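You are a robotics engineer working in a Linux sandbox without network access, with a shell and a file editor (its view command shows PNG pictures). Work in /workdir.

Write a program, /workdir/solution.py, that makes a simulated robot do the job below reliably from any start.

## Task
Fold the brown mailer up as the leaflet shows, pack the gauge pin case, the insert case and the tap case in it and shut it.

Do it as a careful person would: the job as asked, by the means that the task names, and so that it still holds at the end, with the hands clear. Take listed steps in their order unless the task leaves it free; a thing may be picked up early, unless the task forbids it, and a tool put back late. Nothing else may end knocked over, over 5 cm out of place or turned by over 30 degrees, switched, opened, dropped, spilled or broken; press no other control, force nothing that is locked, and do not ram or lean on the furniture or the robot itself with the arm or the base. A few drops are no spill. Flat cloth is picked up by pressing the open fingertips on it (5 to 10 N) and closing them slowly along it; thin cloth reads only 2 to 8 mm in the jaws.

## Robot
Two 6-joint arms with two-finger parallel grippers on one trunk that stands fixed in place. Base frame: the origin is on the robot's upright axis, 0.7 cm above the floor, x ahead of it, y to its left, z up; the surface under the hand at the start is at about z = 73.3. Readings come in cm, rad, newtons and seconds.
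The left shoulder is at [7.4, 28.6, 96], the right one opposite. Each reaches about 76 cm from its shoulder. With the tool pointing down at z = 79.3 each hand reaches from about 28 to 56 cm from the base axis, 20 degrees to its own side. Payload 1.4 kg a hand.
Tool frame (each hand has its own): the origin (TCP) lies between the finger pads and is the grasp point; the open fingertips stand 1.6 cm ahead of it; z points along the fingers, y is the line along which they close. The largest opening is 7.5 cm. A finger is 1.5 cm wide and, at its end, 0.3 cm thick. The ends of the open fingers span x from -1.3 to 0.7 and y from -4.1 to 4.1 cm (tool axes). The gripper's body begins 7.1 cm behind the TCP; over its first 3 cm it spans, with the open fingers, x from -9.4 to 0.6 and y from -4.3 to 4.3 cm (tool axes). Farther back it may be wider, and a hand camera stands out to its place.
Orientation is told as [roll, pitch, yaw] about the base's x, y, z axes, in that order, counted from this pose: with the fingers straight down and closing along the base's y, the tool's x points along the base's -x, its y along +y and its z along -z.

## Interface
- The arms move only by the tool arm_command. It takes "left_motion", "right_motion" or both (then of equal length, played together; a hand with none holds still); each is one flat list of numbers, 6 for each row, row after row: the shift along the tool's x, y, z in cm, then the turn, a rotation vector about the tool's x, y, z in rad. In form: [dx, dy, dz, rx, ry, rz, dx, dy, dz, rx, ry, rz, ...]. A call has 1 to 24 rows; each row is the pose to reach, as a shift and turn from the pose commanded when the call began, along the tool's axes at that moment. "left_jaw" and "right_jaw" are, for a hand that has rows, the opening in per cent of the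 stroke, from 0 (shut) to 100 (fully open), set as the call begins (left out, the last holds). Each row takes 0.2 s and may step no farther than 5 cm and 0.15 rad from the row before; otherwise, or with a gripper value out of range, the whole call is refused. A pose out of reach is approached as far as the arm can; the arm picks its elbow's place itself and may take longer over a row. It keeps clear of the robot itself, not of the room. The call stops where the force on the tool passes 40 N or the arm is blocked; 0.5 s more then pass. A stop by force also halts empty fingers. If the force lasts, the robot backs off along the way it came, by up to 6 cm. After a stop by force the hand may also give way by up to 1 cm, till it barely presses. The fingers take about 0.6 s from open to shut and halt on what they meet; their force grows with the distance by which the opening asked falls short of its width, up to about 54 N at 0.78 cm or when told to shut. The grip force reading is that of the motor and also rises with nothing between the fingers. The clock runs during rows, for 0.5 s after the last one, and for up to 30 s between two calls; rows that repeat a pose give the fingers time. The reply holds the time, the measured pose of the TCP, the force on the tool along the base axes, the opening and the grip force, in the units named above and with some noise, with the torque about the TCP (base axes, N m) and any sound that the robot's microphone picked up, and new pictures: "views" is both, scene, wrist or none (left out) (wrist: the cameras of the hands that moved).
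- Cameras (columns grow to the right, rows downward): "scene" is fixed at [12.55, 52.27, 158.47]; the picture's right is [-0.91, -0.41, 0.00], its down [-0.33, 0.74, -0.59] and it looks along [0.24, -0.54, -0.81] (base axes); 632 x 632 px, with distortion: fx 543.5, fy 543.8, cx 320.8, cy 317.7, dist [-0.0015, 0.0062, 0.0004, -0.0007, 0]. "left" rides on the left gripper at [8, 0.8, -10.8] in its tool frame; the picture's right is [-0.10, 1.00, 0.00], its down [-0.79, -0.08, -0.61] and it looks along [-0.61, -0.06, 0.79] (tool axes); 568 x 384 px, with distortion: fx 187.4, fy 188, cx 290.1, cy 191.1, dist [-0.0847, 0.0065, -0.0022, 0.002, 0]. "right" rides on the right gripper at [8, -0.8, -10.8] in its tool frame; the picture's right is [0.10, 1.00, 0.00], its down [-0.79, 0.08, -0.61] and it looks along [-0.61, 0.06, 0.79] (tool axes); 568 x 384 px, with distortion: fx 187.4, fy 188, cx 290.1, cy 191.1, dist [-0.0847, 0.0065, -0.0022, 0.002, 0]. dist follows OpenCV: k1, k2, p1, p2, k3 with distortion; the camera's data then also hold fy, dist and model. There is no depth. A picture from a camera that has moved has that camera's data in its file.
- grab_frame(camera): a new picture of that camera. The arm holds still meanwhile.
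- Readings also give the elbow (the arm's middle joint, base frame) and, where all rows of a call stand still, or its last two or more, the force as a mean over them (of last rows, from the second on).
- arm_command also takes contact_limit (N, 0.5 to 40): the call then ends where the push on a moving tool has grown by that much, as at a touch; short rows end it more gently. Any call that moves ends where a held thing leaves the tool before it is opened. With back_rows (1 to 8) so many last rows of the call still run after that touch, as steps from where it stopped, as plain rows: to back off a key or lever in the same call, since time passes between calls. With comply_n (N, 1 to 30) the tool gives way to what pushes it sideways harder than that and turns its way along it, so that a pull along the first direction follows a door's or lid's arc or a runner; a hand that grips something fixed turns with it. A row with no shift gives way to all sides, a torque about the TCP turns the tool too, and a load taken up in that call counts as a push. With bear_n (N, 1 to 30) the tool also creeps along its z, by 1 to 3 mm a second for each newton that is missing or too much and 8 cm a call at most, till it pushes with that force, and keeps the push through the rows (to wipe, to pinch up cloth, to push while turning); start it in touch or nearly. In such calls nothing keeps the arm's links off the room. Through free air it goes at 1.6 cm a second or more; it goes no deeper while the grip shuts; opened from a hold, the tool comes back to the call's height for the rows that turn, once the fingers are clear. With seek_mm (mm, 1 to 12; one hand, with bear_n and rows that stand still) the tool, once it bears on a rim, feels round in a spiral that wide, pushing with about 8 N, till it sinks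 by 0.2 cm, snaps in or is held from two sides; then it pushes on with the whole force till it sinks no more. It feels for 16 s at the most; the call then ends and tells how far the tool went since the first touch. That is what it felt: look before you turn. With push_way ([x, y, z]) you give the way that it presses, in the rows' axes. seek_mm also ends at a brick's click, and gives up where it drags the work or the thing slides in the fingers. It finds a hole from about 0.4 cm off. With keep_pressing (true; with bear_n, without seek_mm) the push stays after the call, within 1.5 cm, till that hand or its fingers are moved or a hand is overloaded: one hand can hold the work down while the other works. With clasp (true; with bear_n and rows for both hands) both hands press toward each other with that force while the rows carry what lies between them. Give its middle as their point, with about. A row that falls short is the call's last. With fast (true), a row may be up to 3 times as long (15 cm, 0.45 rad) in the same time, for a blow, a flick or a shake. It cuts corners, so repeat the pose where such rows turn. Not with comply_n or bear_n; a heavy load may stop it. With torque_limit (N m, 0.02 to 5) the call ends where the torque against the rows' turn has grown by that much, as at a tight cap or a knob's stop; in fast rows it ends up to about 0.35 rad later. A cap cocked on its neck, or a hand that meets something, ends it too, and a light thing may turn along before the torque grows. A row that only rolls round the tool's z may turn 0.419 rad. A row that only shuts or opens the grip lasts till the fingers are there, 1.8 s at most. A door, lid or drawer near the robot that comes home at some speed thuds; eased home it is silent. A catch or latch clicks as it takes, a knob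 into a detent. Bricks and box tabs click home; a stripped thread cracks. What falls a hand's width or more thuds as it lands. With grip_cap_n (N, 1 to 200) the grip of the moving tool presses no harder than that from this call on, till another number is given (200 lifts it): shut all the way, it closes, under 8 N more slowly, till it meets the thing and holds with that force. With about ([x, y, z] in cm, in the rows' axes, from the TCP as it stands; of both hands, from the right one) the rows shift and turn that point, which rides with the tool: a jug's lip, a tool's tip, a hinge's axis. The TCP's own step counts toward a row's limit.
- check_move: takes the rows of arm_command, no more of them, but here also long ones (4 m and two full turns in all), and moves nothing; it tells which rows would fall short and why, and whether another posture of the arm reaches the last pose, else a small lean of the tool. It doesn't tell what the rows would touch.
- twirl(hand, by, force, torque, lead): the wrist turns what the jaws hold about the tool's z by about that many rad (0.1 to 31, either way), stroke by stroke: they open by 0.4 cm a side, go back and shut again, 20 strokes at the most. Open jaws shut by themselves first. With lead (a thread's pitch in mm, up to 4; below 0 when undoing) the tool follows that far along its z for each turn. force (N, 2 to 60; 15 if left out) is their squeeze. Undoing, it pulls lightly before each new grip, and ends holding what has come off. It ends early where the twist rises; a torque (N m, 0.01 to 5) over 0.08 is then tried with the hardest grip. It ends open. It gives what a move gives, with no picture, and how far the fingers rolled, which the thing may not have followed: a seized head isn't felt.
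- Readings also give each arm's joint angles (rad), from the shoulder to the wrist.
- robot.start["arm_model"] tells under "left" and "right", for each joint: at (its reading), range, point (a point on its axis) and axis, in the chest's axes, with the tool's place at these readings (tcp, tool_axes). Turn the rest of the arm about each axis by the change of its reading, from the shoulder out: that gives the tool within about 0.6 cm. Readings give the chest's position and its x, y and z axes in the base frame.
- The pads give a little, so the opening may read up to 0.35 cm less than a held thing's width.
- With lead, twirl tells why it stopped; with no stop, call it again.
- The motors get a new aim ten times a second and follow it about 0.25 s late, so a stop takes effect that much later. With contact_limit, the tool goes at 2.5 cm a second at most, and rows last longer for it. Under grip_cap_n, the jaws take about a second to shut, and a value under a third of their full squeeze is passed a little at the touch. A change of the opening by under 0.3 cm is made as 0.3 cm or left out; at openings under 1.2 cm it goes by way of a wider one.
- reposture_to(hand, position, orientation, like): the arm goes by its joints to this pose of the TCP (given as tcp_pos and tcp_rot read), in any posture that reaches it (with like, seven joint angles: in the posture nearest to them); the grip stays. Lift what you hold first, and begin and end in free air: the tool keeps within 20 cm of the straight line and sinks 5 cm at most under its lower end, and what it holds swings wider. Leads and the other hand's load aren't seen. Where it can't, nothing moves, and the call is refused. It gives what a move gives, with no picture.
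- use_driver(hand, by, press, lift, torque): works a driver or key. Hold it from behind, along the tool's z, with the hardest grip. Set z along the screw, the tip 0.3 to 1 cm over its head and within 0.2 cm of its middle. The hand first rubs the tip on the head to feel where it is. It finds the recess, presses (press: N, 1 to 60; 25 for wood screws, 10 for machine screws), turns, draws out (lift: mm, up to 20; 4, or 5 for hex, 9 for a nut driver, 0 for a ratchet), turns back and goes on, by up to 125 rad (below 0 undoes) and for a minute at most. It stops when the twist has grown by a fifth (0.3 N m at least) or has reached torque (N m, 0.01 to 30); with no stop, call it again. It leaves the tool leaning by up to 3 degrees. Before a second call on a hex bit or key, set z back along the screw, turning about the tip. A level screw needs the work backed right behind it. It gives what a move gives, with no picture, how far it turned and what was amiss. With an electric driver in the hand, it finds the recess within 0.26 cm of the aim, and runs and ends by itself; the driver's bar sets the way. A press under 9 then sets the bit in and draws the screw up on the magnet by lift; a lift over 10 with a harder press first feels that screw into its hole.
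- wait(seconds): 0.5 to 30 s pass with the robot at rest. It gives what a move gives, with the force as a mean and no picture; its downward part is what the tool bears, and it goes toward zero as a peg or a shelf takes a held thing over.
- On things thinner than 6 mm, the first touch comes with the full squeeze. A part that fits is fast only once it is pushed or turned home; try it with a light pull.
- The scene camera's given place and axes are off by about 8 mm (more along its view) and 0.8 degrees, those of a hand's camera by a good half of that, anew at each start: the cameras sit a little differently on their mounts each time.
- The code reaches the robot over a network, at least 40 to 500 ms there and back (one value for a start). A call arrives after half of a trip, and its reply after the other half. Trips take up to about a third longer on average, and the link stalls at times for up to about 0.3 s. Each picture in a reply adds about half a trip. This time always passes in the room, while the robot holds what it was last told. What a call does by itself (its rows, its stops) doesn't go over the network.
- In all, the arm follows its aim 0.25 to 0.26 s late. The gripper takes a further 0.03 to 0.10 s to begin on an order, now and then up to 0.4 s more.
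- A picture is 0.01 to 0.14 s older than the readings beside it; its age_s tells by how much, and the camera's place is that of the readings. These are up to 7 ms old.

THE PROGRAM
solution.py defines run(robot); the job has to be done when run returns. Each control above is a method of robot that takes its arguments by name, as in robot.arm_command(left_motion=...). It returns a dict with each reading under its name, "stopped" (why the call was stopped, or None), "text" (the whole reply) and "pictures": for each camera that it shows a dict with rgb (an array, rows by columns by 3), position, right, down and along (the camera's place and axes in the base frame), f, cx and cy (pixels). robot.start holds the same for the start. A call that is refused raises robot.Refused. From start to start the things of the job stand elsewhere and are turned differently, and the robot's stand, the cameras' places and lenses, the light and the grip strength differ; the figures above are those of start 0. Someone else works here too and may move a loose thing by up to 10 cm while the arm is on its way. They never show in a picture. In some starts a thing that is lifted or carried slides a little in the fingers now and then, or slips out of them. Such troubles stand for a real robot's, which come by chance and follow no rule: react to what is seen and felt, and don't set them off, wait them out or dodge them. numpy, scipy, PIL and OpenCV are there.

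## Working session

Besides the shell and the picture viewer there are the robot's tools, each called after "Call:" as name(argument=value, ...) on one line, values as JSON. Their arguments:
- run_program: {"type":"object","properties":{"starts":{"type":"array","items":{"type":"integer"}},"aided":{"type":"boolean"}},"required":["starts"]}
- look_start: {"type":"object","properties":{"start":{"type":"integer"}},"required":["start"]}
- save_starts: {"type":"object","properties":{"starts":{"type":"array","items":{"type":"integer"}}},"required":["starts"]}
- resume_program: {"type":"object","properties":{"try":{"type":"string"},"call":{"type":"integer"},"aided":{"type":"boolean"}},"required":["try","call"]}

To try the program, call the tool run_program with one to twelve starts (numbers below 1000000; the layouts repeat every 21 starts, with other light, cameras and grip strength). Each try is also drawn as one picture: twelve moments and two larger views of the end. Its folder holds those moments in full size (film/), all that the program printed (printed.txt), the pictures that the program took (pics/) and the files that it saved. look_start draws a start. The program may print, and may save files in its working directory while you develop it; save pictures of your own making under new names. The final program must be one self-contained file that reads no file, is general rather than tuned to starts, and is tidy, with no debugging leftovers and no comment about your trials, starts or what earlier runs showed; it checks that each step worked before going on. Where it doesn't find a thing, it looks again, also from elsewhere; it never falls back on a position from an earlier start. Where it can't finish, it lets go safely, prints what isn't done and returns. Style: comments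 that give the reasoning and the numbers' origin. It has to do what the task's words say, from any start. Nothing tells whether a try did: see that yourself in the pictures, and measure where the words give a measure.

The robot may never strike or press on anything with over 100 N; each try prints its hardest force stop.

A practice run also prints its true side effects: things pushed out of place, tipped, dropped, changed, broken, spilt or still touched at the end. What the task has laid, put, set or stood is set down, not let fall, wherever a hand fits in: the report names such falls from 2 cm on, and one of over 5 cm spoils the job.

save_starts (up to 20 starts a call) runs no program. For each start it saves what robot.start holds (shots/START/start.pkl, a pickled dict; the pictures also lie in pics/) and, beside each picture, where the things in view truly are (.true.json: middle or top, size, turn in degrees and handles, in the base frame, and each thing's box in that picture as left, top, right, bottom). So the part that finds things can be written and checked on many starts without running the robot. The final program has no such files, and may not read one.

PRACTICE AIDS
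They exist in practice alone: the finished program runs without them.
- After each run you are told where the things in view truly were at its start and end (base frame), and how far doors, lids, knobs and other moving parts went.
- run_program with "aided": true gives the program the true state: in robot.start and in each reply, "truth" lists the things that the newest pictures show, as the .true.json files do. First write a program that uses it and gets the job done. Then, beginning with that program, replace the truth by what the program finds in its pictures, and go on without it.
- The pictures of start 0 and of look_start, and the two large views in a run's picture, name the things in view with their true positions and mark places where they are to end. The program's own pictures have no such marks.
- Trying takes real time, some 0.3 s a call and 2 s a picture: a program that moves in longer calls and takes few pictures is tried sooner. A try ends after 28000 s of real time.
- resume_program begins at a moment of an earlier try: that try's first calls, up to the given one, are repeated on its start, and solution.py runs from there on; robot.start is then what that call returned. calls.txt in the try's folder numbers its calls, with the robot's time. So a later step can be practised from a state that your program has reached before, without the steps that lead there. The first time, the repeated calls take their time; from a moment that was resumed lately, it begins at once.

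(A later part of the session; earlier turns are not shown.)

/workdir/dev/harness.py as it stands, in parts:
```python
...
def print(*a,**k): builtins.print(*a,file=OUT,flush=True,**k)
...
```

```bash
cd /workdir/dev; cat s.sh r.sh sides.py; sh r.sh 51_2 72 640 170 | head -150
```

```text
# s.sh run : one line per mark / trouble
for d in ../runs/$(printf %03d $1)_start${2:-*}; do echo "#### $d"; awk '/^== MARK/{w=$4;for(i=5;i<=NF-4;i++)w=w" "$i; gsub(/fold the |lock the |the | case| pin/,"",w); printf "%s:%s | ",$3,w; next} /^  (drag|carry|fetch)/{printf "%s ",$1;next} /^  !!/{printf "\n%s\n",substr($0,1,150);next} /^TROUBLE/{sub(/TROUBLE [0-9]+ ..carry_out., /,"");gsub(/\x27/,"");print " <" $0;next} /^[A-Za-z]/{printf "\n   %s",substr($0,1,150)} /^  File/{print}' $d/out.txt | grep -v '^$' | uniq -c | sed 's/^ *1 //'; done
# r.sh run_start from to : log lines between two marks
d=$(echo $1 | awk -F_ '{printf "../runs/%03d_start%s",$1,$2}')
awk -v a=$2 -v b=$3 'BEGIN{on=(a==0)} /^== MARK/{ if($3>=b){print;exit}; if($3>=a)on=1} on' $d/out.txt | sed -E "s/Grasp\(panel='front wall', /G(/; s/'//g; s/ +/ /g; s/\. / /g; s/\.\]/]/g; s/\[ /[/g" | cut -c1-${4:-200}
import re,sys,glob
for r in sys.argv[1:]:
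  for d in sorted(glob.glob(f'../runs/{int(r):03d}_*')):
    L=open(d+'/out.txt').read().split('\n')
    tv=lambda l,k:(re.search(r' '+k+r'=\S+/(\S+)',l) or [0,'-'])[1]
    for i,l in enumerate(L):
        if l.startswith('  side'):
            S=l.split()[1][0].upper(); p=[x for x in L[:i] if x.startswith('  >>')][-1]; o=f"{d[8:]} {p.split()[1]} {S} FW{tv(p,'FW')} BW{tv(p,'BW')} E{tv(p,S+'FE')},{tv(p,S+'BE')}:"
            for x in L[i+1:]:
                if x.startswith(('==','TROUBLE')): break
                if 'click' in x: o+=' CLICK'
                if x.startswith('  >>') and len(o)<150: o+=f" {tv(x,S+'WT')}/{tv(x,S+'IW')}"
            print(o.replace('?',''))
== MARK 72 fold the front wall t 140.3 cpu 6
 pick gauge pin case right {slant: 20, flip: 3.141592653589793, tilt: 0, room: 2.6}
 cs 76 gauge 0.67 [56.9 -18 ] 174 | [56.6, -18.3, 74.9] 173.0 0
 83 r gripped 16.8 at [-32.1 7.3 0.5] err [-0.1 -0 0.2] [-0 1 -0] F [2 4 2] T [5 -5 2] w 4.39
 88 r down at [-40.8 24.3 0.6] err [-0.1 0 0.3] [-0 0 0] F [-0 1 2] T [8 -5 -5] w 4.39
 cs 91 gauge 0.65 [55.4 -37.1] 172 | [54.5, -37.2, 74.9] 171.0 0
 pick tap case right {slant: 20, flip: 3.141592653589793, tilt: 0, room: 2.6}
 cs 93 tap c 0.66 [45.7 -25.8] 33 | [45.4, -25.8, 74.8] 32.0 0
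 99 r gripped 29.9 at [-26.8 20 0.2] err [0 0.1 -0.2] [0 0 0] F [2 1 2] T [-1 -3 8] w 0.0
fold the back wall: the right hand has missed the tap case
TROUBLE 18 [carry_out, raise_back_wall, arrange, carry, make_room, pick_up]
 >> 104 recovered 0.57 [34 5.5 74.5] 147 | 33.9 5.4 74.2 146.0 0 FW=90/88 RFE=-29/-25 LFE=3/-25
 carry left {slant: 75, along: -4, camera: 1} [36 4 220.02] goal [36 4 -140.01]
 117 l carried at [1.6 -5.2 3.4] err [0.2 0.2 0 ] [1 -0 -1] F [-3 -1 -2] T [9 -0 -12] w 0.25
 >> 123 carried 0.85 [35.9 4.2 74.5] -141 | 35.8 4.0 74.2 -141.0 0 FW=89/89 RFE=-28/-25 LFE=3/-25
 back right {shift: 7, side: right, yielding: 45, tilt: 25, held: G(along=-5.5, slant=110, camera=1)}
 143 l tipped at [-9.8 -2.8 6.4] err [-0.1 0.1 0 ] [-0 0 0] F [1 1 -5] T [-16 9 11] w 0.25
 >> 146 hanging 55 [42.1 3.1 81.8] -140 | 41.6 2.6 81.9 -142.0 30 FW=49/55 RFE=-27/-25 LFE=2/-8
 >> 149 tipped 0.89 [41.6 3 81.9] -141 | 41.6 2.6 81.9 -142.0 30 FW=55/55 RFE=-27/-25 LFE=2/-8
 >> 157 near 0.77 [41.6 3 81.9] -141 | 41.6 2.6 81.9 -142.0 30 FW=55/55 RFE=-26/-25? LFE=2/-8
 158 r in at [12.7 8.7 0 ] err [0.2 -0.1 0 ] [-0 0 0] F [0 2 2] T [-4 3 3] w 3.46
 >> 167 alone [41.4 3.9 78.3] -140 | 41.7 3.5 78.5 -142.0 44 FW=91/84 RFE=-26/-15 LFE=2/-11
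 170 r top at [10.7 2 -3.2] err [-0.9 -1.1 0.5] [-3 1 -0] F [0 4 5] T [-42 4 -40] w 0.22
 >> 171 top [41.4 3.9 78.3] -140 | 42.2 4.2 74.2 -142.0 0 FW=91/84 BW=0/151 RFE=-26/-16 RBE=-0/-43 RLW=0/-36 LFE=2/-11?
 >> 178 0.85 [44.2 2.1 74.4] -151 | 44.1 1.7 74.2 -152.0 0 FW=84/84 BW=88/89 RFE=-26/-16 RBE=-17/-18 RLW=0/-14 LFE=2/-11? LBE=-20/-22?
== MARK 178 fold the back wall t 323.3 cpu 31
 pick insert case left {slant: 20, flip: 3.141592653589793, tilt: 0, room: 2.6}
 cs 182 inser 0.72 [35 31] 160 | [35.9, 30.4, 74.8] 159.0 0
 189 l gripped 16.3 at [-5.9 -29.7 0.4] err [-0.2 0.2 0.1] [0 1 0] F [0 -1 4] T [3 -10 -7] w 3.96
 194 l down at [-7.7 -35.2 0.5] err [0.1 0.4 0.1] [1 -0 -0] F [1 1 4] T [-4 3 4] w 3.96
 cs 197 inser 0.70 [34.5 36.8] 14 | [35.0, 36.1, 74.8] 12.0 0
 carry right {slant: 75, along: 4, camera: 1} [44 4 -90.01] goal [44 4 -90.01]
 212 r carried at [6 -1 3.3] err [-0.2 0.1 -0.1] [0 0 -2] F [-7 -2 -2] T [-6 12 -11] w 0.22
 >> 218 carried 0.75 [44.1 4.3 74.4] -91 | 43.9 4.0 74.2 -91.0 0 FW=85/84 BW=88/87 RFE=-25/-16 RBE=-17/-18 RLW=0/-14 LFE=2/-16 LBE=-22/-22?
 ear left {wall: front, side: left, camera: 1, roll: 0, held: G(along=5.0, slant=60, camera=1)}
 243 l over at [-6.9 -5.1 3 ] err [-0 -0.1 -0.1] [-0 -0 -0] F [-1 5 -4] T [2 11 -6] w 5.26
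 245 l squeezed at [-6.8 -4.8 3.2] err [0 -0.3 0.1] [-1 -0 0] F [1 -5 3] T [7 11 -3] w 2.27
 >> 246 squeezed [43.8 4.8 74.4] -91 | 43.5 4.3 74.2 -92.0 0 FW=91/91 BW=88/86 RFE=-23/-16 RBE=-17/-18 RLW=0/-14? LFE=1/-8 LBE=-22/-22
 >> 253 0.82 [43.7 4.9 74.5] -91 | 43.6 4.4 74.2 -92.0 0 FW=91/91 BW=87/86? RFE=-23/-16 RBE=-17/-18 RLW=0/-14 LFE=-15/-16 LBE=-22/-22
== MARK 253 fold the left front ear t 457.3 cpu 49
 >> 261 recovered 0.53 [43.7 4.9 74.5] -91 | 43.6 4.4 74.2 -92.0 0 FW=91/91 BW=87/86? RFE=-23/-16 RBE=-17/-18? RLW=0/-14 LFE=-16/-16 LBE=-22/-22
 ear left {wall: front, side: left, camera: 1, roll: 0, held: G(along=5.0, slant=60, camera=1)}
 285 l over at [-6.8 -5 3 ] err [0 0 -0.1] [-0 0 0] F [-2 3 -4] T [7 -5 -1] w 5.29
 287 l squeezed at [-6.8 -4.4 3.1] err [0.1 0 0 ] [-0 0 0] F [-1 -3 2] T [0 -1 -0] w 2.05
 >> 288 squeezed [43.6 4.9 74.4] -91 | 43.5 4.5 74.2 -92.0 0 FW=91/91 BW=87/86 RFE=-21/-16 RBE=-17/-18 RLW=-0/-14? LFE=-16/151 LBE=-22/-22
 >> 295 0.85 [43.5 5 74.5] -92 | 43.4 4.6 74.2 -93.0 0 FW=91/91 BW=86/86? RFE=-21/-16 RBE=-17/-18? RLW=-0/-14 LFE=89/90 LBE=-22/-22
== MARK 295 fold the left front ear t 528.1 cpu 51
 ear left {wall: back, side: left, camera: 1, roll: 0, held: G(along=5.0, slant=60, camera=1)}
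 !! 324 stopped in row 7 (left hand): the force on the tool passed its limit at 40 N (the readings are from after the stop); the commanded pose is now the measured one
fold the left back ear: the left hand was stopped
TROUBLE 13 [carry_out, fold_ear, hem, follow]
 >> 339 recovered 0.54 [43.6 5.1 74.4] -92 | 43.5 4.7 74.2 -93.0 0 FW=90/90 BW=86/86? RFE=-20/-16 RBE=-18/-18? RLW=-0/-14 LFE=89/90 LBE=-20/-22?
 ear left {wall: back, side: left, camera: 1, roll: 0, held: G(along=5.0, slant=60, camera=1)}
 !! 376 stopped in row 6 (left hand): the force on the tool passed its limit at 40 N (the readings are from after the stop); the commanded pose is now the measured one
fold the left back ear: the left hand was stopped
TROUBLE 13 [carry_out, fold_ear, hem, follow]
 >> 391 recovered 0.55 [43.7 5.5 74.4] -92 | 43.5 5.0 74.2 -93.0 0 FW=89/86 BW=86/85? RFE=-20/-16 RBE=-18/-18? RLW=-0/-14 LFE=89/90 LBE=-18/-22?
 ear left {wall: back, side: left, camera: 1, roll: 0, held: G(along=5.0, slant=45, camera=1)}
 428 l over at [-6.9 5.4 3 ] err [-0 0.1 0 ] [-0 0 0] F [-3 -7 4] T [-2 25 -9] w 5.36
 430 l squeezed at [-6.8 5.1 3.3] err [0 0.4 0.4] [1 -0 0] F [-3 6 -3] T [-5 9 -6] w 2.12
 >> 431 squeezed [43.2 6.1 74.4] -93 | 43.3 5.0 74.6 -94.0 3 FW=91/88 BW=85/88 RFE=-19/-12 RBE=-18/-18? RLW=-0/-14? LFE=89/90 LBE=-20/146
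 >> 438 0.86 [43.5 5.8 74.4] -92 | 43.3 5.3 74.2 -94.0 0 FW=86/86 BW=84/88? RFE=-19/-16 RBE=-18/-18 RLW=-0/-14? LFE=89/90 LBE=84/87
== MARK 438 fold the left back ear t 736.9 cpu 58
 ear right {wall: front, side: right, camera: -1, roll: 0, held: G(along=-5.0, slant=60, camera=-1)}
 471 r over at [6.9 -4.9 3.1] err [0.1 0.2 -0 ] [0 -0 -0] F [4 -2 2] T [-6 -11 -11] w 5.33
 473 r squeezed at [7 -4.4 3.1] err [0.1 0.1 0 ] [-0 -0 -0] F [1 -3 1] T [4 -1 -6] w 2.09
 >> 474 squeezed [43.1 5.5 74.4] -93 | 42.8 5.5 74.3 -93.0 1 FW=89/91 BW=84/84 RFE=-19/147 RBE=-18/-18 RLW=-0/-14? LFE=89/90 LBE=86/87
 >> 481 0.87 [43 5.9 74.4] -92 | 42.8 5.4 74.2 -93.0 0 FW=91/91 BW=84/83? RFE=59/88 RBE=-18/-18 RLW=-0/-14? LFE=89/90 LBE=86/87
== MARK 481 fold the right front ear t 810.3 cpu 60
 >> 487 recovered 0.53 [42.9 5.9 74.4] -92 | 42.8 5.4 74.2 -93.0 0 FW=91/91 BW=84/83? RFE=86/88? RBE=-18/-18? RLW=-0/-14 LFE=89/90 LBE=86/87
 ear right {wall: back, side: right, camera: 1, roll: 0.15, held: G(along=-5.0, slant=60, camera=-1)}
 522 r over at [6.7 5.5 3.6] err [0.2 0.2 0.1] [0 0 -0] F [5 1 5] T [-26 -74 6] w 5.29
 524 r squeezed at [6.4 5 3.8] err [-0.3 0.3 0.7] [2 1 0] F [1 5 -0] T [-10 -8 -5] w 3.28
 >> 525 squeezed [42.7 5.8 74.4] -91 | 42.5 5.6 74.2 -92.0 0 FW=88/90 BW=84/86 RFE=87/88 RBE=-18/148 RLW=-0/-18 LFE=89/90 LBE=86/87
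 >> 532 0.88 [42.5 6.1 74.4] -91 | 42.3 5.7 74.2 -93.0 0 FW=90/90 BW=87/86? RFE=87/88 RBE=87/89 RLW=-0/-19 LFE=89/90 LBE=86/87
== MARK 532 fold the right back ear t 890.0 cpu 63
 side left {side: left, lean: 25, held: G(along=5.0, slant=45, camera=1)}
 566 l at [-9.3 -1.3 8.9] err [-0.8 -0.3 -0.4] [-1 1 1] F [-5 -6 1] T [4 -1 -6] w 0.0
 >> 567 grip 43.5 [42.3 6 74.4] -92 | 42.4 5.4 74.3 -93.0 1 FW=89/89 BW=86/86 RFE=86/88 RBE=87/89 RLW=-0/-19? LFE=89/90 LBE=86/90 LOW=90/90 LWT=78/6 LIW=101/4
 568 l at [-7.9 -1.5 2.7] err [-0.1 -0.5 -0.5] [-1 0 0] F [-1 1 5] T [-2 -4 -2] w 4.54
 >> 569 grip 0.8 [42.3 6 74.4] -92 | 42.3 5.2 74.3 -94.0 1 FW=89/91 BW=86/86 RFE=86/88 RBE=87/89 RLW=-0/-19? LFE=89/90 LBE=86/90 LOW=90/90 LWT=78/99 LIW=101/40
 570 l at [-8.3 -1.4 2.4] err [0.3 -0.4 -0.4] [-1 -1 -0] F [2 2 1] T [3 -9 15] w 2.84
 >> 571 grip 1.7 [42.3 6 74.4] -92 | 42.3 5.3 74.3 -94.0 0 FW=89/91 BW=86/86 RFE=86/88 RBE=87/89 RLW=-0/-19? LFE=89/90 LBE=86/90 LOW=90/90 LWT=78/99 LIW=101/54
 572 l at [-9 -1.4 2.7] err [0.3 -0.4 -0.6] [-1 -1 0] F [2 4 -4] T [4 -36 9] w 1.8
 >> 573 grip 19.5 [42.3 6 74.4] -92 | 42.3 5.5 74.4 -93.0 0 FW=89/90 BW=86/86 RFE=86/88 RBE=87/89 RLW=-0/-19? LFE=89/90 LBE=86/90 LOW=90/90 LWT=78/82 LIW=101/84
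 !! 574 None heard: click, click
 574 l at [-9.4 -1.7 2.4] err [0 -0.7 -0.8] [-2 -2 1] F [-6 -3 8] T [22 -217 -14] w 1.33
 >> 575 grip 57.1 [42.3 6 74.4] -92 | 42.4 5.4 74.3 -94.0 0 FW=89/90 BW=86/86 RFE=86/88 RBE=87/89 RLW=-0/-19? LFE=89/90 LBE=86/90 LOW=90/90 LWT=78/86 LIW=101/95
 576 l at [-9.4 -1.5 3.1] err [0 -0.5 -0.2] [-1 -0 0] F [3 4 -1] T [-6 10 4] w 2.45
 >> 577 grip 0.0 [42.3 6 74.4] -92 | 41.7 6.0 74.2 -92.0 0 FW=89/90 BW=86/88 RFE=86/88 RBE=87/89 RLW=-0/-19? LFE=89/90 LBE=86/90 LOW=90/90 LWT=78/86 LIW=101/93
 578 l at [-9.4 -1.4 8.3] err [0 -0.4 -0.2] [-1 -0 0] F [0 -1 -4] T [6 4 -5] w 3.02
 >> 579 grip 0.0 [42.3 6 74.4] -92 | 41.7 6.0 74.2 -92.0 0 FW=89/90 BW=86/88 RFE=86/88 RBE=87/89 RLW=-0/-19? LFE=89/90 LBE=86/90 LOW=90/90 LWT=78/86 LIW=101/93
 >> 585 0.72 [41.9 6.5 74.4] -91 | 41.7 6.0 74.2 -92.0 0 FW=90/90 BW=89/88? RFE=86/88 RBE=87/89 RLW=-0/-19? LFE=89/90 LBE=86/90 LOW=89/90 LWT=78/86 LIW=101/93
== MARK 585 lock the left side wall t 965.3 cpu 65
 side right {side: right, lean: 25, held: G(along=-5.0, slant=45, camera=-1)}
 620 r at [9.2 -1 9.2] err [0.7 0 -0 ] [-0 -1 -1] F [6 -5 -0] T [5 1 7] w 0.0
 >> 621 grip 41.3 [41.5 6.5 74.4] -90 | 41.8 6.3 74.3 -91.0 1 FW=89/90 BW=88/88 RFE=86/90 RBE=87/90 ROW=90/90 RWT=78/7 RIW=101/6 RLW=-0/-19 LFE=89/90? LBE=86/90 LOW=90/90
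 622 r at [7.5 -1 3.1] err [-0.3 0 -0.1] [-0 0 -0] F [3 -1 4] T [-4 -3 5] w 4.5
 >> 623 grip 0.3 [41.5 6.5 74.4] -90 | 41.8 6.3 74.3 -91.0 1 FW=89/90 BW=88/88 RFE=86/90 RBE=87/90 ROW=90/90 RWT=78/99 RIW=101/32 RLW=-0/-19 LFE=89/90? LBE=86/90 LOW=90/9
 624 r at [8.3 -0.8 2.8] err [-0.3 0.2 0 ] [0 0 -0] F [-6 5 -0] T [-1 -5 -13] w 3.02
 >> 625 grip 1.1 [41.5 6.5 74.4] -90 | 41.8 6.4 74.3 -91.0 1 FW=89/90 BW=88/88 RFE=86/90 RBE=87/90 ROW=90/90 RWT=78/99 RIW=101/50 RLW=-0/-19 LFE=89/90? LBE=86/90 LOW=90/9
 626 r at [8.9 -0.9 3.1] err [-0.3 0.1 -0.2] [-0 1 -1] F [-5 4 -3] T [-3 26 -7] w 1.76
 >> 627 grip 17.2 [41.5 6.5 74.4] -90 | 41.7 6.3 74.4 -91.0 1 FW=89/90 BW=88/88? RFE=86/90 RBE=87/90 ROW=90/90 RWT=78/82 RIW=101/83 RLW=-0/-19 LFE=89/90? LBE=86/90 LOW=90
 !! 628 None heard: click, click
 628 r at [9.6 -1 3 ] err [0.1 0 -0.2] [-1 1 -0] F [7 -3 8] T [41 194 22] w 1.37
 >> 629 grip 57.5 [41.5 6.5 74.4] -90 | 41.9 6.4 74.3 -91.0 1 FW=89/90 BW=88/88? RFE=86/90 RBE=87/90 ROW=90/90 RWT=78/86 RIW=101/95 RLW=-0/-19 LFE=89/90? LBE=86/89 LOW=90
 630 r at [9.4 -1.1 3.3] err [-0 -0.1 0 ] [-1 0 -0] F [-4 5 -2] T [-4 -9 -0] w 2.38
 >> 631 grip 0.4 [41.5 6.5 74.4] -90 | 41.1 5.5 74.4 -93.0 1 FW=89/90 BW=88/88? RFE=86/90 RBE=87/90 ROW=90/90 RWT=78/87 RIW=101/93 RLW=-0/-19 LFE=89/90? LBE=86/90 LOW=90/
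 632 r at [9.2 -1.2 8.4] err [-0.2 -0.2 -0.1] [-1 1 -0] F [2 -1 -3] T [11 -1 5] w 2.95
 >> 633 grip 0.1 [41.5 6.5 74.4] -90 | 41.1 5.5 74.4 -92.0 1 FW=89/90 BW=88/88? RFE=86/90 RBE=87/90 ROW=90/90 RWT=78/87 RIW=101/93 RLW=-0/-19 LFE=89/90? LBE=86/90 LOW=90/
 >> 639 0.78 [41.3 5.9 74.4] -91 | 41.2 5.5 74.2 -92.0 0 FW=91/90 BW=89/89 RFE=86/90 RBE=87/90 ROW=89/90 RWT=79/87 RIW=101/93 RLW=-0/-19 LFE=89/90? LBE=86/90 LOW=89/90 LW
== MARK 639 lock the right side wall t 1037.8 cpu 67
 pack {name: gauge pin case, slant: 33, side: right, yaw: -90}
 pick gauge pin case right {slant: 33, flip: 3.141592653589793, tilt: 0, room: 2.6}
 cs 645 gauge 0.66 [55.2 -37 ] 172 | [54.5, -37.2, 74.9] 171.0 0
 650 r gripped 17.1 at [42.5 15 0.4] err [0 0 -0.1] [0 0 -0] F [1 1 2] T [-11 -10 6] w 4.39
 slid -0.23962741658685083
 669 r down at [5.1 0.2 1.1] err [-0.2 -0.2 -0.1] [-0 -0 0] F [-4 1 3] T [-11 10 -7] w 4.39
 cs 677 gauge 0.44 [41.3 0.3] 176 | [41.2, 0.4, 75.2] 178.0 0 [5.7 0 0.2] [5.3 0.1 1 ]
== MARK 677 pack the gauge pin case t 1099.6 cpu 69
```

```bash
cd /workdir/dev; for r in 1 2 9 4 7; do echo -n "$r: "; grep -h "^  >>" ../runs/051_start$r/out.txt | grep -oP ">> \d+ ([a-z]+ )?0\.\d\d " | awk '{printf "%s:%s ",$2,$NF}' | tr ' ' '\n' | awk -F: '$2<0.62{printf "%s ",$0}'; echo; done; python3 sides.py 51 | cut -c1-140; python3 ears.py 51 | cut -c1-150; sed -n '/    def choose/,/^    def [a-z]*(self, views, reach/p' ../src/b_vision.py | head -40
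```

```text
1: 215:0.54 255:0.61 464:0.58 
2: 104:0.57 261:0.53 339:0.54 391:0.55 487:0.53 
9: 211:0.57 251:0.57 312:0.59 469:0.34 492:0.43 572:0.18 586:0.33 653:0.56 666:0.34 893:0.34 
4: 485:0.53 502:0.31 611:0.22 783:0.21 869:0.21 948:0.21 1033:0.22 1119:0.23 1205:0.22 1277:0.21 
7: 456:0.48 536:0.48 605:0.46 618:0.45 640:0.61 652:0.61 
051_start1 382 L FW90 BW80 E90,88: 5/4 65/76 62/91 57/113 60/120 52/108 54/117 65/114 52/107 55/116 72/108 55/104 38/71 38/71
051_start1 464 L FW89 BW82 E90,88: 39/79 49/96 54/106 58/116 74/106 57/105 60/113 CLICK 82/99 79/100 79/100 79/100
051_start1 523 R FW91 BW88 E93,89: 7/6 99/31 99/49 85/80 CLICK 88/92 89/91 89/91 89/91
051_start2 532 L FW90 BW86 E90,87: 6/4 99/40 99/54 82/84 CLICK 86/95 86/93 86/93 86/93
051_start2 585 R FW90 BW88 E88,89: 7/6 99/32 99/50 82/83 CLICK 86/95 87/93 87/93 87/93
051_start4 406 L FW91 BW80 E92,89: 5/4 53/86 45/105 46/115 57/122 44/113 46/122 59/120 48/112 50/121
051_start4 522 L FW88 BW77 E88,87: 34/84 42/99 47/108 51/119 60/119 50/109 52/117 65/115 50/108 52/118 69/111 52/106 38/73 38/73
051_start4 611 L FW90 BW82 E90,89: 38/79 47/98 49/110 55/118 65/114 54/109 56/115 78/102 70/109 70/109 CLICK 85/96 82/97 82/97 82/97
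051_start4 707 R FW90 BW88 E39,90: 38/-0 38/-0 38/-0 38/-0 38/-0 38/-0 38/-0 38/-0 38/-0 38/-0
051_start4 803 R FW90 BW88 E32,90: 38/0 38/0 38/0 38/0 38/0 38/0 38/0 38/0 38/0 38/0
051_start4 889 R FW90 BW89 E32,90: 38/0 38/0 38/0 38/0
051_start4 966 R FW91 BW89 E30,90: 39/-0 39/-0 39/-0 39/-0 39/-0 39/-0 39/-0
051_start4 1050 R FW90 BW89 E30,90: 40/0 40/0 40/0 40/0 40/0 39/0 39/0 39/0 39/0 39/0
051_start4 1136 R FW90 BW89 E30,90: 40/0 40/0 40/0 40/0 40/0 40/0 40/0 40/0 40/0 40/0
051_start4 1222 R FW90 BW89 E30,90: 40/0 40/0 40/0 40/0
051_start4 1295 R FW90 BW89 E30,90: 41/0 41/0 41/0 41/0 41/0 41/0 41/0
051_start7 378 L FW90 BW78 E89,88: 7/5 56/82 49/101 49/114 57/122 44/111 47/121 59/120 46/110 52/116 61/118 48/108 32/72 32/72
051_start7 456 L FW90 BW81 E89,88: 35/81 28/91 38/114 43/125 63/116 48/114 52/118 64/116 50/113 53/119 65/115 52/114 36/74 36/74
051_start7 536 L FW91 BW86 E89,88: 32/89 -6/128 31/124 46/126 60/120 44/116 47/124
051_start7 605 L FW86 BW82 E89,85:
051_start9 391 L FW90 BW79 E94,90: 6/4 59/79 53/97 43/121 58/122 48/111 50/121 62/117 49/111 52/120
051_start9 509 L FW90 BW75 E90,86: 35/76 31/79 -4/115 13/100 32/111 17/78 20/80 17/71 17/71 17/71 16/71 16/71 16/71 16/71
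051_start9 586 L FW89 BW82 E94,82: 10/67 13/57 15/51 10/43 13/49 11/43 10/43 13/50 11/46 11/46 13/49 10/46 5/31 10/54
051_start9 666 L FW88 BW81 E86,88: 27/90 36/112 40/123 48/124 64/116 50/113 51/120 76/104 57/104 62/108 CLICK 82/98 80/99 80/99 80/99
051_start9 761 R FW89 BW88 E91,92: 10/8 99/33 99/52 86/79 CLICK 86/94 87/92 87/92 87/92
051_start1 LFE cam1, h60 err [ 0. 0.1 -0. ] F [-1. 1. 2.] 150 13/90 FW91/91 BW80/81 @255
051_start1 LBE cam1, h60 err [0.2 0.1 0.1] F [-1. 6. -3.] 147 81/88 FW90/90 BW76/76 @302
051_start1 RFE cam1, h60 err [-0.1 0.1 0. ] F [ 2. -3. 3.] 155 90/93 FW90/90 BW76/76 @341
051_start1 RBE cam1, h60 err [ 0.2 -0.1 0. ] F [ 1. -7. 2.] 149 85/89 FW90/90 BW77/80 @382
051_start2 LFE cam1, h60 err [-0. -0.1 -0.1] F [-1. 5. -4.] -8 -15/-16 FW91/91 BW87/86 @253
051_start2 LFE cam1, h60 err [ 0. 0. -0.1] F [-2. 3. -4.] 151 89/90 FW91/91 BW86/86 @295
051_start2 LBE cam1, h60 @['car
051_start2 LBE cam1, h60 @['car
051_start2 LBE cam1, h45 err [-0. 0.1 0. ] F [-3. -7. 4.] 146 84/87 FW86/86 BW84/88 @438
051_start2 RFE cam-1, h60 err [ 0.1 0.2 -0. ] F [ 4. -2. 2.] 147 59/88 FW91/91 BW84/83 @481
051_start2 RBE cam1, h60 err [0.2 0.2 0.1] F [5. 1. 5.] 148 87/89 FW90/90 BW87/86 @532
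051_start4 LFE cam1, h60 err [-0. 0. -0.1] F [-0. 4. -4.] 154 88/92 FW91/91 BW84/84 @264
051_start4 LBE cam1, h60 err [-0. 0.1 0.2] F [-0. -6. 3.] 149 88/89 FW91/91 BW79/78 @306
051_start4 RFE cam1, h60 err [-0. 0.1 0.1] F [1. 1. 3.] 152 84/91 FW89/90 BW78/78 @350
051_start4 RBE cam1, h60 err [-0. 0. -0.1] F [ 1. -5. 2.] 152 83/91 FW91/91 BW74/80 @406
051_start7 LFE cam1, h60 err [-0.1 0.2 -0.1] F [-3. 5. -4.] 149 84/89 FW89/90 BW83/84 @210
051_start7 LBE cam1, h60 err [-0.1 -0.1 -0. ] F [-0. -6. 3.] 149 88/88 FW91/91 BW76/77 @268
051_start7 RFE cam-1, h60 err [-0. 0.2 -0.1] F [-2. 4. -3.] 150 96/90 FW90/89 BW76/77 @306
051_start7 RBE cam1, h60 err [ 0.1 -0.2 0. ] F [ 1. -8. 4.] 153 91/92 FW90/90 BW74/78 @378
051_start9 LFE cam1, h60 err [0. 0.1 0. ] F [ 0. 3. -2.] 157 86/94 FW86/87 BW85/81 @251
051_start9 LBE cam1, h60 err [-0.1 0.2 -0. ] F [-2. -5. 4.] 151 92/90 FW90/90 BW76/76 @312
051_start9 RFE cam1, h60 err [ 0.1 0.2 -0. ] F [-1. 1. -3.] 155 93/93 FW89/89 BW74/76 @352
051_start9 RBE cam1, h60 err [ 0. 0.1 -0.1] F [-0. -5. 3.] 154 92/92 FW90/90 BW74/79 @391
    def choose(self, views, folds):
        """Of several settings of the same creases, takes the one that suits the pictures best."""
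        best = self.likeliest(views, [self.mailer.bent(fold) for fold in folds], swinging(folds[0]))
        self.assume({name: best.angles[name] for name in folds[0]}, 4.0)

    def fit(self, views, reaches=(0.8, 0.5, 0.3, 0.25)):
```

```bash
cd /workdir/dev; for k in 485 502 611 707 783 869; do grep -h "^  >> $k " ../runs/051_start4/out.txt | sed -E 's/ +/ /g' | cut -c1-300; done; for k in 469 492 572 586 653 666 893; do grep -h "^  >> $k " ../runs/051_start9/out.txt | sed -E 's/ +/ /g' | cut -c1-300; done; sed -n '/^class Tracker/,$p' ../src/b_vision.py
```

```text
 >> 485 recovered 0.53 [35. -2.6 74.3] -75 | 33.5 12.6 89.0 -113.0 34 FW=89/81 BW=73/81 RFE=86/32 RBE=85/90 RLW=-0/-15 LFE=90/89 LBE=89/89? LOW=37/88 LWT=1/43 LIW=1/108
 >> 502 recovered 0.31 [27.2 3.1 74.3] -130 | 27.4 2.6 74.3 -133.0 0 FW=89/81 BW=73/77 RFE=86/40 RBE=86/90 RLW=-0/-15 LFE=90/88 LBE=89/87 LOW=43/52 LWT=37/33 LIW=65/73
 >> 611 recovered 0.22 [36.8 5.4 74.3] -118 | 36.6 4.1 74.3 -120.0 0 FW=90/90 BW=82/82 RFE=86/40? RBE=88/90 RLW=-0/-15 LFE=90/90 LBE=89/89 LOW=50/52 LWT=40/38 LIW=69/73
 >> 707 carried 0.84 [38.2 3.9 74.3] -91 | 38.0 2.6 74.3 -93.0 0 FW=90/90 BW=88/88 RFE=86/39 RBE=88/90 RLW=-0/-15 LFE=90/90? LBE=89/90? LOW=89/90 LWT=78/82 LIW=101/97
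 >> 783 recovered 0.21 [36. 2.7 74.3] -96 | 35.9 1.4 74.3 -98.0 0 FW=91/90 BW=88/88? RFE=86/32 RBE=88/90 RWT=13/38 RIW=21/-0 RLW=-0/-15 LFE=90/90? LBE=89/90 LOW=89/90 LWT=78/82 LIW=101/97
 >> 869 recovered 0.21 [35.8 2.6 74.3] -96 | 35.6 1.3 74.3 -99.0 0 FW=90/90 BW=88/89? RFE=86/32 RBE=88/90 RWT=13/38 RIW=21/0 RLW=-0/-15 LFE=90/90? LBE=89/90 LOW=89/90 LWT=78/82 LIW=102/97
 >> 469 recovered 0.34 [31.9 4.6 74.6] -101 | 30.2 3.7 74.9 -94.0 0 FW=89/90? BW=74/77? RFE=93/93? RBE=92/92 RLW=-0/-6 LFE=89/90 LBE=90/86 LOW=50/52 LWT=40/35 LIW=66/72
 >> 492 recovered 0.43 [30.3 4.5 74.6] -92 | 30.2 3.7 74.9 -94.0 0 FW=90/90? BW=74/77 RFE=93/93 RBE=92/92 RLW=-0/-6 LFE=88/90 LBE=90/86 LOW=49/52 LWT=41/35 LIW=67/72
 >> 572 0.18 [39.3 5.6 74.6] -99 | 37.7 2.6 74.9 -106.0 0 FW=90/89 BW=88/83? RFE=93/91 RBE=92/92 RLW=-0/-6? LFE=89/94 LBE=89/82 LOW=58/24 LWT=40/16 LIW=65/71
 >> 586 recovered 0.33 [38.1 3.8 74.6] -104 | 37.7 2.6 74.9 -106.0 0 FW=88/89? BW=87/82? RFE=93/91? RBE=92/92 RLW=-0/-6 LFE=89/94 LBE=89/82 LOW=22/24 LWT=33/16 LIW=60/71
 >> 653 0.56 [38.3 2.7 74.6] -102 | 37.8 0.9 74.9 -104.0 0 FW=88/88 BW=89/81 RFE=92/91 RBE=91/92 RLW=-0/-6? LFE=89/86 LBE=89/88 LOW=54/46 LWT=26/10 LIW=44/54
 >> 666 recovered 0.34 [38.3 2.1 74.6] -102 | 37.7 0.9 74.9 -104.0 0 FW=88/88? BW=87/81? RFE=92/91 RBE=91/92 RLW=-0/-6 LFE=89/86 LBE=89/88 LOW=40/42 LWT=25/10 LIW=43/55
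 >> 893 recovered 0.34 [37.7 3.9 74.6] -81 | 37.4 2.8 74.9 -83.0 0 FW=90/90? BW=88/90? RFE=92/90 RBE=91/90? ROW=88/90 RWT=78/87 RIW=101/92 RLW=-0/-6 LFE=89/90? LBE=89/90? LOW=89/90 LWT=78/80 LIW=101/100
class Tracker:
    """A Kalman filter over all that the pictures can tell.

    It holds each arm's joint offsets (a steady part, and one that drifts with the posture), how
    each camera sits, the bench's height, and the mailer's pose and crease angles.
    """

    AT = spans(left_offset=6, left_drift=6, left_mount=6, right_offset=6, right_drift=6, right_mount=6,
               scene=6, bench=1, place=3, lift=3, creases=len(CREASES))
    DRIFT = np.radians(vec(0.12, 0.15, 0.15, 0.25, 0.25, 0.3))

    def __init__(self, start, poses):
        self.bench = Bench()
        self.grey, self.given, self.posture = {}, {}, {}
        for name, picture in start["pictures"].items():
            view = View(name, picture)
            p, R = poses[name][:2] if name in SIDE else (np.zeros(3), np.eye(3))
            self.given[name] = ((view.p - p) @ R, R.T @ view.R)
        self.begin()

    def begin(self):
        """Starts afresh, with the spreads that the robot's description names."""
        arm = np.r_[np.radians([0.7, 0.7, 0.7, 1.8, 1.8, 1.8]), self.DRIFT, [0.5] * 3, [0.007] * 3]
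        spread = np.r_[arm, arm, [1.0] * 3, [0.014] * 3, 1.0, np.full(6 + len(CREASES), 0.002)]
        self.x = np.zeros(len(spread))
        self.x[self.AT["bench"]] = Bench().z
        self.P = np.diag(spread ** 2)
        self.refresh()

    def part(self, name):
        return self.x[self.AT[name]]

    def offset(self, side):
        """True joint angles minus their readings."""
        return self.part(side + "_offset") + self.part(side + "_drift")

    def refresh(self):
        (x, y, yaw), (lift, roll, pitch) = self.part("place"), self.part("lift")
        self.bench.z = self.part("bench")[0]
        self.mailer = Mailer(vec(x, y, self.bench.z + HALF_CARD + lift), turn([roll, pitch, 0]) @ turn(yaw * UP),
                             dict(zip(CREASES, np.degrees(self.part("creases")))))

    def reset(self, index, value, spread):
        self.x[index] = value
        self.P[index, :] = self.P[:, index] = 0
        self.P[index, index] = np.square(spread)
        self.refresh()

    def crease_index(self, name):
        return self.AT["creases"][CREASES.index(name)]

    def assume(self, angles, spread=3.0):
        for name, angle in angles.items():
            self.reset(self.crease_index(name), np.radians(angle), np.radians(spread))

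    def expect(self, mailer, spread):
        """Sets the floor's pose. Off the bench, its height and tilt are uncertain too."""
        lift = np.r_[mailer.p[2] - self.bench.z - HALF_CARD, turn_of(mailer.R @ turn(-mailer.place[2] * UP))[:2]]
        aloft = norm(lift * [1, 20, 20]) > 0.8
        self.reset(self.AT["place"], mailer.place, spread * vec(1, 1, 0.08))
        self.reset(self.AT["lift"], lift * aloft, vec(0.8, 0.06, 0.06) * aloft + 0.002)

    def moved_to(self, side, q):
        """The drift is forgotten over about a radian of joint travel."""
        keep = np.exp(-norm(q - self.posture.get(side, q)))
        at = self.AT[side + "_drift"]
        self.posture[side] = q
        self.x[at] *= keep
        self.P[at, :] *= keep
        self.P[:, at] *= keep
        self.P[at, at] += (1 - keep ** 2) * self.DRIFT ** 2

    def aim(self, view):
        """Puts a view's camera where it is believed to be. Returns the state's entries that move
        it, and for each the twist (turn, shift of the origin) that it gives the camera."""
        p, R = self.given[view.name]
        if view.name in SIDE:
            arm = chain(view.name, view.q + self.offset(view.name))
            error, pivot, M = self.part(view.name + "_mount"), arm.p, arm.R
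            view.p = pivot + M @ turn(error[3:]) @ (p + error[:3])
        else:
            error, M = self.part("scene"), np.eye(3)
            view.p = pivot = p + error[:3]
        view.R = M @ turn(error[3:]) @ R
        twists = np.r_[np.c_[np.zeros((3, 3)), M.T], np.c_[M.T, np.cross(pivot, M.T)]]
        if view.name not in SIDE:
            return self.AT["scene"], twists
        joints = np.c_[arm.axes, np.cross(arm.points, arm.axes)]
        return np.concatenate([self.AT[view.name + k] for k in ("_offset", "_drift", "_mount")]), \
            np.r_[joints, joints, twists]

    def view(self, name, picture, spheres):
        view = View(name, picture, self.grey.get(name))
        view.q = self.posture.get(name)
        self.aim(view)
        view.mask_out(spheres, self.bench)
        return view

    def find_fingertips(self, view, opening):
        """The open fingertips, a known way apart, show where the camera sits on its hand."""
        self.aim(view)
        arm = chain(view.name, view.q + self.offset(view.name))
        found, scores = zip(*(fingertip_pixel(view, arm, opening, sign) for sign in (1, -1)))
        if min(scores) < 0.8:
            return None
        corners = arm.p + vec((0.55, opening / 2 + 0.07, 0), (0.55, -opening / 2 - 0.07, 0)) @ arm.R.T
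        off_ray = [np.eye(3) - np.outer(ray, ray) for ray in view.rays(np.array(found))]
        camera = np.linalg.solve(sum(off_ray), sum(M @ corner for M, corner in zip(off_ray, corners)))
        return self.part(view.name + "_mount")[:3] + (camera - view.p) @ arm.R

    def search_place(self, views, shift, swing, panels=EVERY_PANEL):
        """Slides and turns the mailer by up to so much, till its panels show as card in all views."""
        mailer, rng = self.mailer, np.random.default_rng(0)
        points = mailer.spread(FACE_POINT, FACE_PANEL)[panels[FACE_PANEL]] - mailer.p
        span = vec(shift, shift, swing)
        tries = np.r_[np.zeros((1, 3)), rng.uniform(-1, 1, (int(200 + 40 * shift ** 2 * swing), 3)) * span]
        for scatter in (1.2, 0.6, 0.3, 0):
            moved = points @ turn(tries[:, 2:] * UP).transpose(0, 2, 1) + mailer.p + (tries * [1, 1, 0])[:, None]
            votes = np.hstack([sample(view.vote, view.project(moved) / GRID) for view in views])
            # Bench where card should be speaks clearly; card may be any panel, so it counts less.
            score = np.minimum(votes, 0.25 * votes).sum(-1) - np.square(tries / span).sum(-1)
            best = tries[np.argsort(-score)[:12]]
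            tries = np.r_[best, np.repeat(best, 25, 0) + rng.normal(0, scatter, (300, 3)) * [1, 1, 0.08]]
        self.x[self.AT["place"]] += best[0]
        self.refresh()

    def likeliest(self, views, shapes, moving):
        """Of shapes that differ in the moving panels, the one that agrees best with the pictures."""
        scores = np.zeros(len(shapes))
        corners = np.concatenate([shape.point(PANELS[name].outline, name)
                                  for shape in shapes[::4] + shapes[-1:] for name in np.array(NAMES)[moving]])
        for view in views:
            rays, vote = view.rays(view.pixels).reshape(-1, 3), view.vote.ravel()
            middle = unit(unit(corners - view.p).mean(0))
            near = (vote != 0) & (rays @ middle > (unit(corners - view.p) @ middle).min() - 0.005)
            rays, vote, light = rays[near], vote[near], view.light[::GRID, ::GRID].ravel()[near]
            behind, steady = card_hits(self.mailer, view.p, rays, ~moving)
            pixel = norm(corners - view.p).mean() / view.f[0]
            for k, shape in enumerate(shapes):
                # Each panel should show as card, and in one shade; its edges should show as edges.
                depth, panel = card_hits(shape, view.p, rays, moving)
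                panel = np.where(depth < behind, panel, steady)
                area = vote[panel >= 0].sum()
                for index in np.unique(panel[(panel >= 0) & (vote > 0.5)]):
                    shades = light[(panel == index) & (vote > 0.5)]
                    area -= 0.8 * np.minimum(abs(shades - np.median(shades)) / 0.25, 1).sum()
                edges = visible_edges(shape, view, moving)
                distinct = np.unique(np.int32(edges.uv * pixel / 0.5) @ [1, 9999], return_index=True)[1]
                strength = edge_strength(view, edges, int(np.clip(0.15 / pixel, 2, 4))).max(1, initial=0)[distinct]
                scores[k] += area * (GRID * pixel) ** 2 + 0.6 * (np.minimum(strength, 1) - 0.5).sum()
        self.scores = scores #dbg
        return shapes[np.argmax(scores)]

    def choose(self, views, folds):
        """Of several settings of the same creases, takes the one that suits the pictures best."""
        best = self.likeliest(views, [self.mailer.bent(fold) for fold in folds], swinging(folds[0]))
        self.assume({name: best.angles[name] for name in folds[0]}, 4.0)

    def fit(self, views, reaches=(0.8, 0.5, 0.3, 0.25)):
        """Pulls the whole state to the edges found within so many cm of the expected ones.
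        Returns the share of the outline that was found."""
        prior, known = self.x.copy(), np.linalg.inv(self.P)
        for reach in reaches:
            H, g = known.copy(), known @ (prior - self.x)
            matched, expected = 0, 1
            for view in views:
                index, twists = self.aim(view)
                edges = visible_edges(self.mailer, view)
                if len(edges.uv) < 5:
                    continue
                miss, found = self.edge_misses(view, edges, reach)
                # Each edge point's motion across its line of sight, for each entry of the state.
                lever = np.c_[np.cross(edges.point, edges.across), edges.across]
                J = np.zeros((len(miss), len(self.x)))
                J[:, index] = -lever @ twists.T
                self.fill_mailer_columns(J, edges)
                # Neighbouring points err alike, so each counts as a ninth of a measurement.
                error = np.hypot(0.05, 0.5 * norm(edges.point - view.p) / view.f[0]) * np.where(edges.silhouette, 1, 2)
                weight = found / (1 + (miss / np.maximum(reach / 3, error)) ** 2) / (3 * error) ** 2
                H += J.T @ (J * weight[:, None])
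                g += J.T @ (weight * miss)
                matched += (found & edges.silhouette & (abs(miss) < 0.2)).sum()
                expected += edges.silhouette.sum()
            self.x += np.linalg.solve(H, g)
            self.refresh()
        self.P = np.linalg.inv(H)
        for view in views:
            self.aim(view)
        return matched / expected

    @staticmethod
    def edge_misses(view, edges, reach):
        """How far (cm) across each expected edge the best real one lies, and whether there is one."""
        scale = ((view.project(edges.point + 0.05 * edges.across) - edges.uv) * edges.normal).sum(-1) / 0.05
        limit = np.clip(reach * scale, 2.5, 30)
        steps = np.arange(-int(limit.max()) - 1, int(limit.max()) + 2)
        strength = edge_strength(view, edges, steps[-1])
        at = np.argmax(strength * np.maximum(1 - 0.5 * (steps / limit[:, None]) ** 2, 0) * (abs(steps) <= limit[:, None]), 1)
        rows, at = np.arange(len(at)), np.clip(at, 1, len(steps) - 2)
        before, peak, after = (strength[rows, at + k] for k in (-1, 0, 1))
        fraction = np.clip((after - before) / np.maximum(4 * peak - 2 * before - 2 * after, 1e-3), -1, 1)
        return (steps[at] + fraction) / scale, peak > 0.5

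    def fill_mailer_columns(self, J, edges):
        mailer = self.mailer
        moment = np.cross(edges.point - mailer.p, edges.across)
        J[:, self.AT["bench"]] = edges.across[:, 2:]
        J[:, self.AT["place"]] = np.c_[edges.across[:, :2], moment[:, 2]]
        J[:, self.AT["lift"]] = np.c_[edges.across[:, 2], moment[:, :2]]
        for name in CREASES:
            panel = PANELS[name]
            axis = mailer.frames[name][1] @ vec(panel.outward[1], -panel.outward[0], 0)
            on = CARRIED[name][edges.panel]
            arm = edges.point[on] - mailer.point(panel.outward * panel.crease, name)
            J[on, self.crease_index(name)] = np.cross(arm, edges.across[on]) @ axis
```

```bash
cd /workdir/dev; cat > off.py <<'E'
import re,sys,glob
for d in sorted(glob.glob(f'../runs/{int(sys.argv[1]):03d}_*')):
    o=[]
    for l in open(d+'/out.txt'):
        m=re.match(r'  >> (\d+) (\w+ )?(0\.\d\d) \[\s*(\S+)\s+(\S+)\s+(\S+)\s*\] (\S+) \| (\S+) (\S+) (\S+) (\S+)',l)
        if m: o.append(f"{m[1]}{(m[2] or ' ')[0].strip()}:{m[3][2:]}({float(m[4])-float(m[8]):.1f},{float(m[5])-float(m[9]):.1f})")
    print(d[8:],*o[::int(sys.argv[2]) if sys.argv[2:] else 1])
E
python3 off.py 51 2 | cut -c1-700; cat pics.py; python3 pics.py 51_4 3 0.9 781 782 783
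```

```text
051_start1 48:91(0.0,0.0) 106:93(0.0,0.1) 154t:91(0.0,0.1) 181:84(0.0,0.1) 255:61(0.2,0.3) 302:93(0.1,0.2) 382:91(0.0,0.2) 464r:58(0.1,0.3) 582:75(0.1,0.2) 687c:83(0.1,0.0) 765c:76(0.1,0.2) 811c:84(0.1,0.1) 877:79(0.2,0.1) 941:71(0.0,0.0)
051_start2 47:83(0.1,0.0) 104r:57(0.1,0.1) 149t:89(0.0,0.4) 178:85(0.1,0.4) 253:82(0.1,0.5) 295:85(0.1,0.4) 391r:55(0.2,0.5) 481:87(0.2,0.5) 532:88(0.2,0.4) 639:78(0.1,0.4) 744c:81(-0.1,0.4) 817c:73(0.0,0.1) 865:80(0.2,0.3) 928c:74(0.2,0.1)
051_start4 53d:99(0.5,0.8) 107:95(0.7,1.0) 172t:90(0.3,1.3) 202:84(0.3,1.4) 264:86(0.5,1.5) 350:89(0.4,1.5) 406:87(0.4,1.4) 502r:31(-0.2,0.5) 597:75(0.2,1.3) 683:79(0.1,1.3) 783r:21(0.1,1.3) 869r:21(0.2,1.3) 948r:21(0.1,1.3) 1033r:22(0.1,1.3) 1119r:23(0.1,1.3) 1205r:22(0.2,1.3) 1277r:21(0.1,1.3)
051_start7 33d:96(-0.3,-0.4) 81:92(-0.3,-0.3) 126t:79(-0.2,-0.3) 153:90(-0.3,-0.6) 210:84(-0.5,-0.5) 268:84(-0.5,-0.5) 340c:68(-0.6,-0.7) 444:78(-0.4,-0.5) 522:73(-0.4,-0.6) 605r:46(15.8,-21.8) 640r:61(5.5,-0.3) 665r:67(9.8,8.7) 704r:66(2.0,5.1) 740r:67(5.3,-1.8) 752r:67(5.8,-1.8) 764r:67(5.9,-1.6) 776r:67(4.2,-3.6)
051_start9 45:97(0.6,0.9) 88d:90(0.4,0.9) 134c:97(0.4,1.1) 168n:89(0.4,1.3) 211c:57(0.5,1.0) 312:59(0.6,1.2) 391:91(0.4,0.9) 492r:43(0.1,0.8) 572:18(1.6,3.0) 653:56(0.5,1.8) 738:87(0.5,1.1) 820:81(0.5,1.2) 893r:34(0.3,1.1) 1005:81(0.3,1.0) 1049:80(0.4,1.0) 1136:80(0.4,1.0)
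# usage: pics.py run[_start] cols scale n n n ...  (call numbers; suffix o = overlay of the state believed after that look)
exec(open('env.py').read())
r=sys.argv[1].split('_'); d=glob.glob(f'../runs/{int(r[0]):03d}_start'+(r[1] if r[1:] else '*'))[0]; L=pickle.load(open(d+'/log.pkl','rb')); ims=[]; k=float(sys.argv[3])
for a in sys.argv[4:]:
    e=[e for e in L if e.get('n')==int(a)][0]
    for n,p in e['pictures'].items():
        im=cv2.imdecode(p['rgb'],1)[...,::-1]; im=(255*(im/255)**.8).astype('uint8')
        for u,s in zip(*e.get('edges',((),()))): cv2.circle(im,tuple(np.round(u).astype(int)),0 if n=='scene' else 1,(255,0,0) if s else (0,0,255),-1)
        if n=='scene':
            v=View(n,{**p,'rgb':im}); x=e['x'][Tracker.AT['place']]; u=v.project(vec(x[0],x[1],79)); h=v.f[0]/norm(v.p-vec(x[0],x[1],79))*21; z=192/h
            im=cv2.warpAffine(im,np.array([[z,0,284-z*u[0]],[0,z,192-z*u[1]]]),(568,384),flags=cv2.INTER_CUBIC)
        im=cv2.resize(im,None,fx=k,fy=k,interpolation=cv2.INTER_AREA); cv2.putText(im,a+n[0],(3,14),0,.5,(255,255,0)); ims.append(im)
sheet(ims,int(sys.argv[2]))
```

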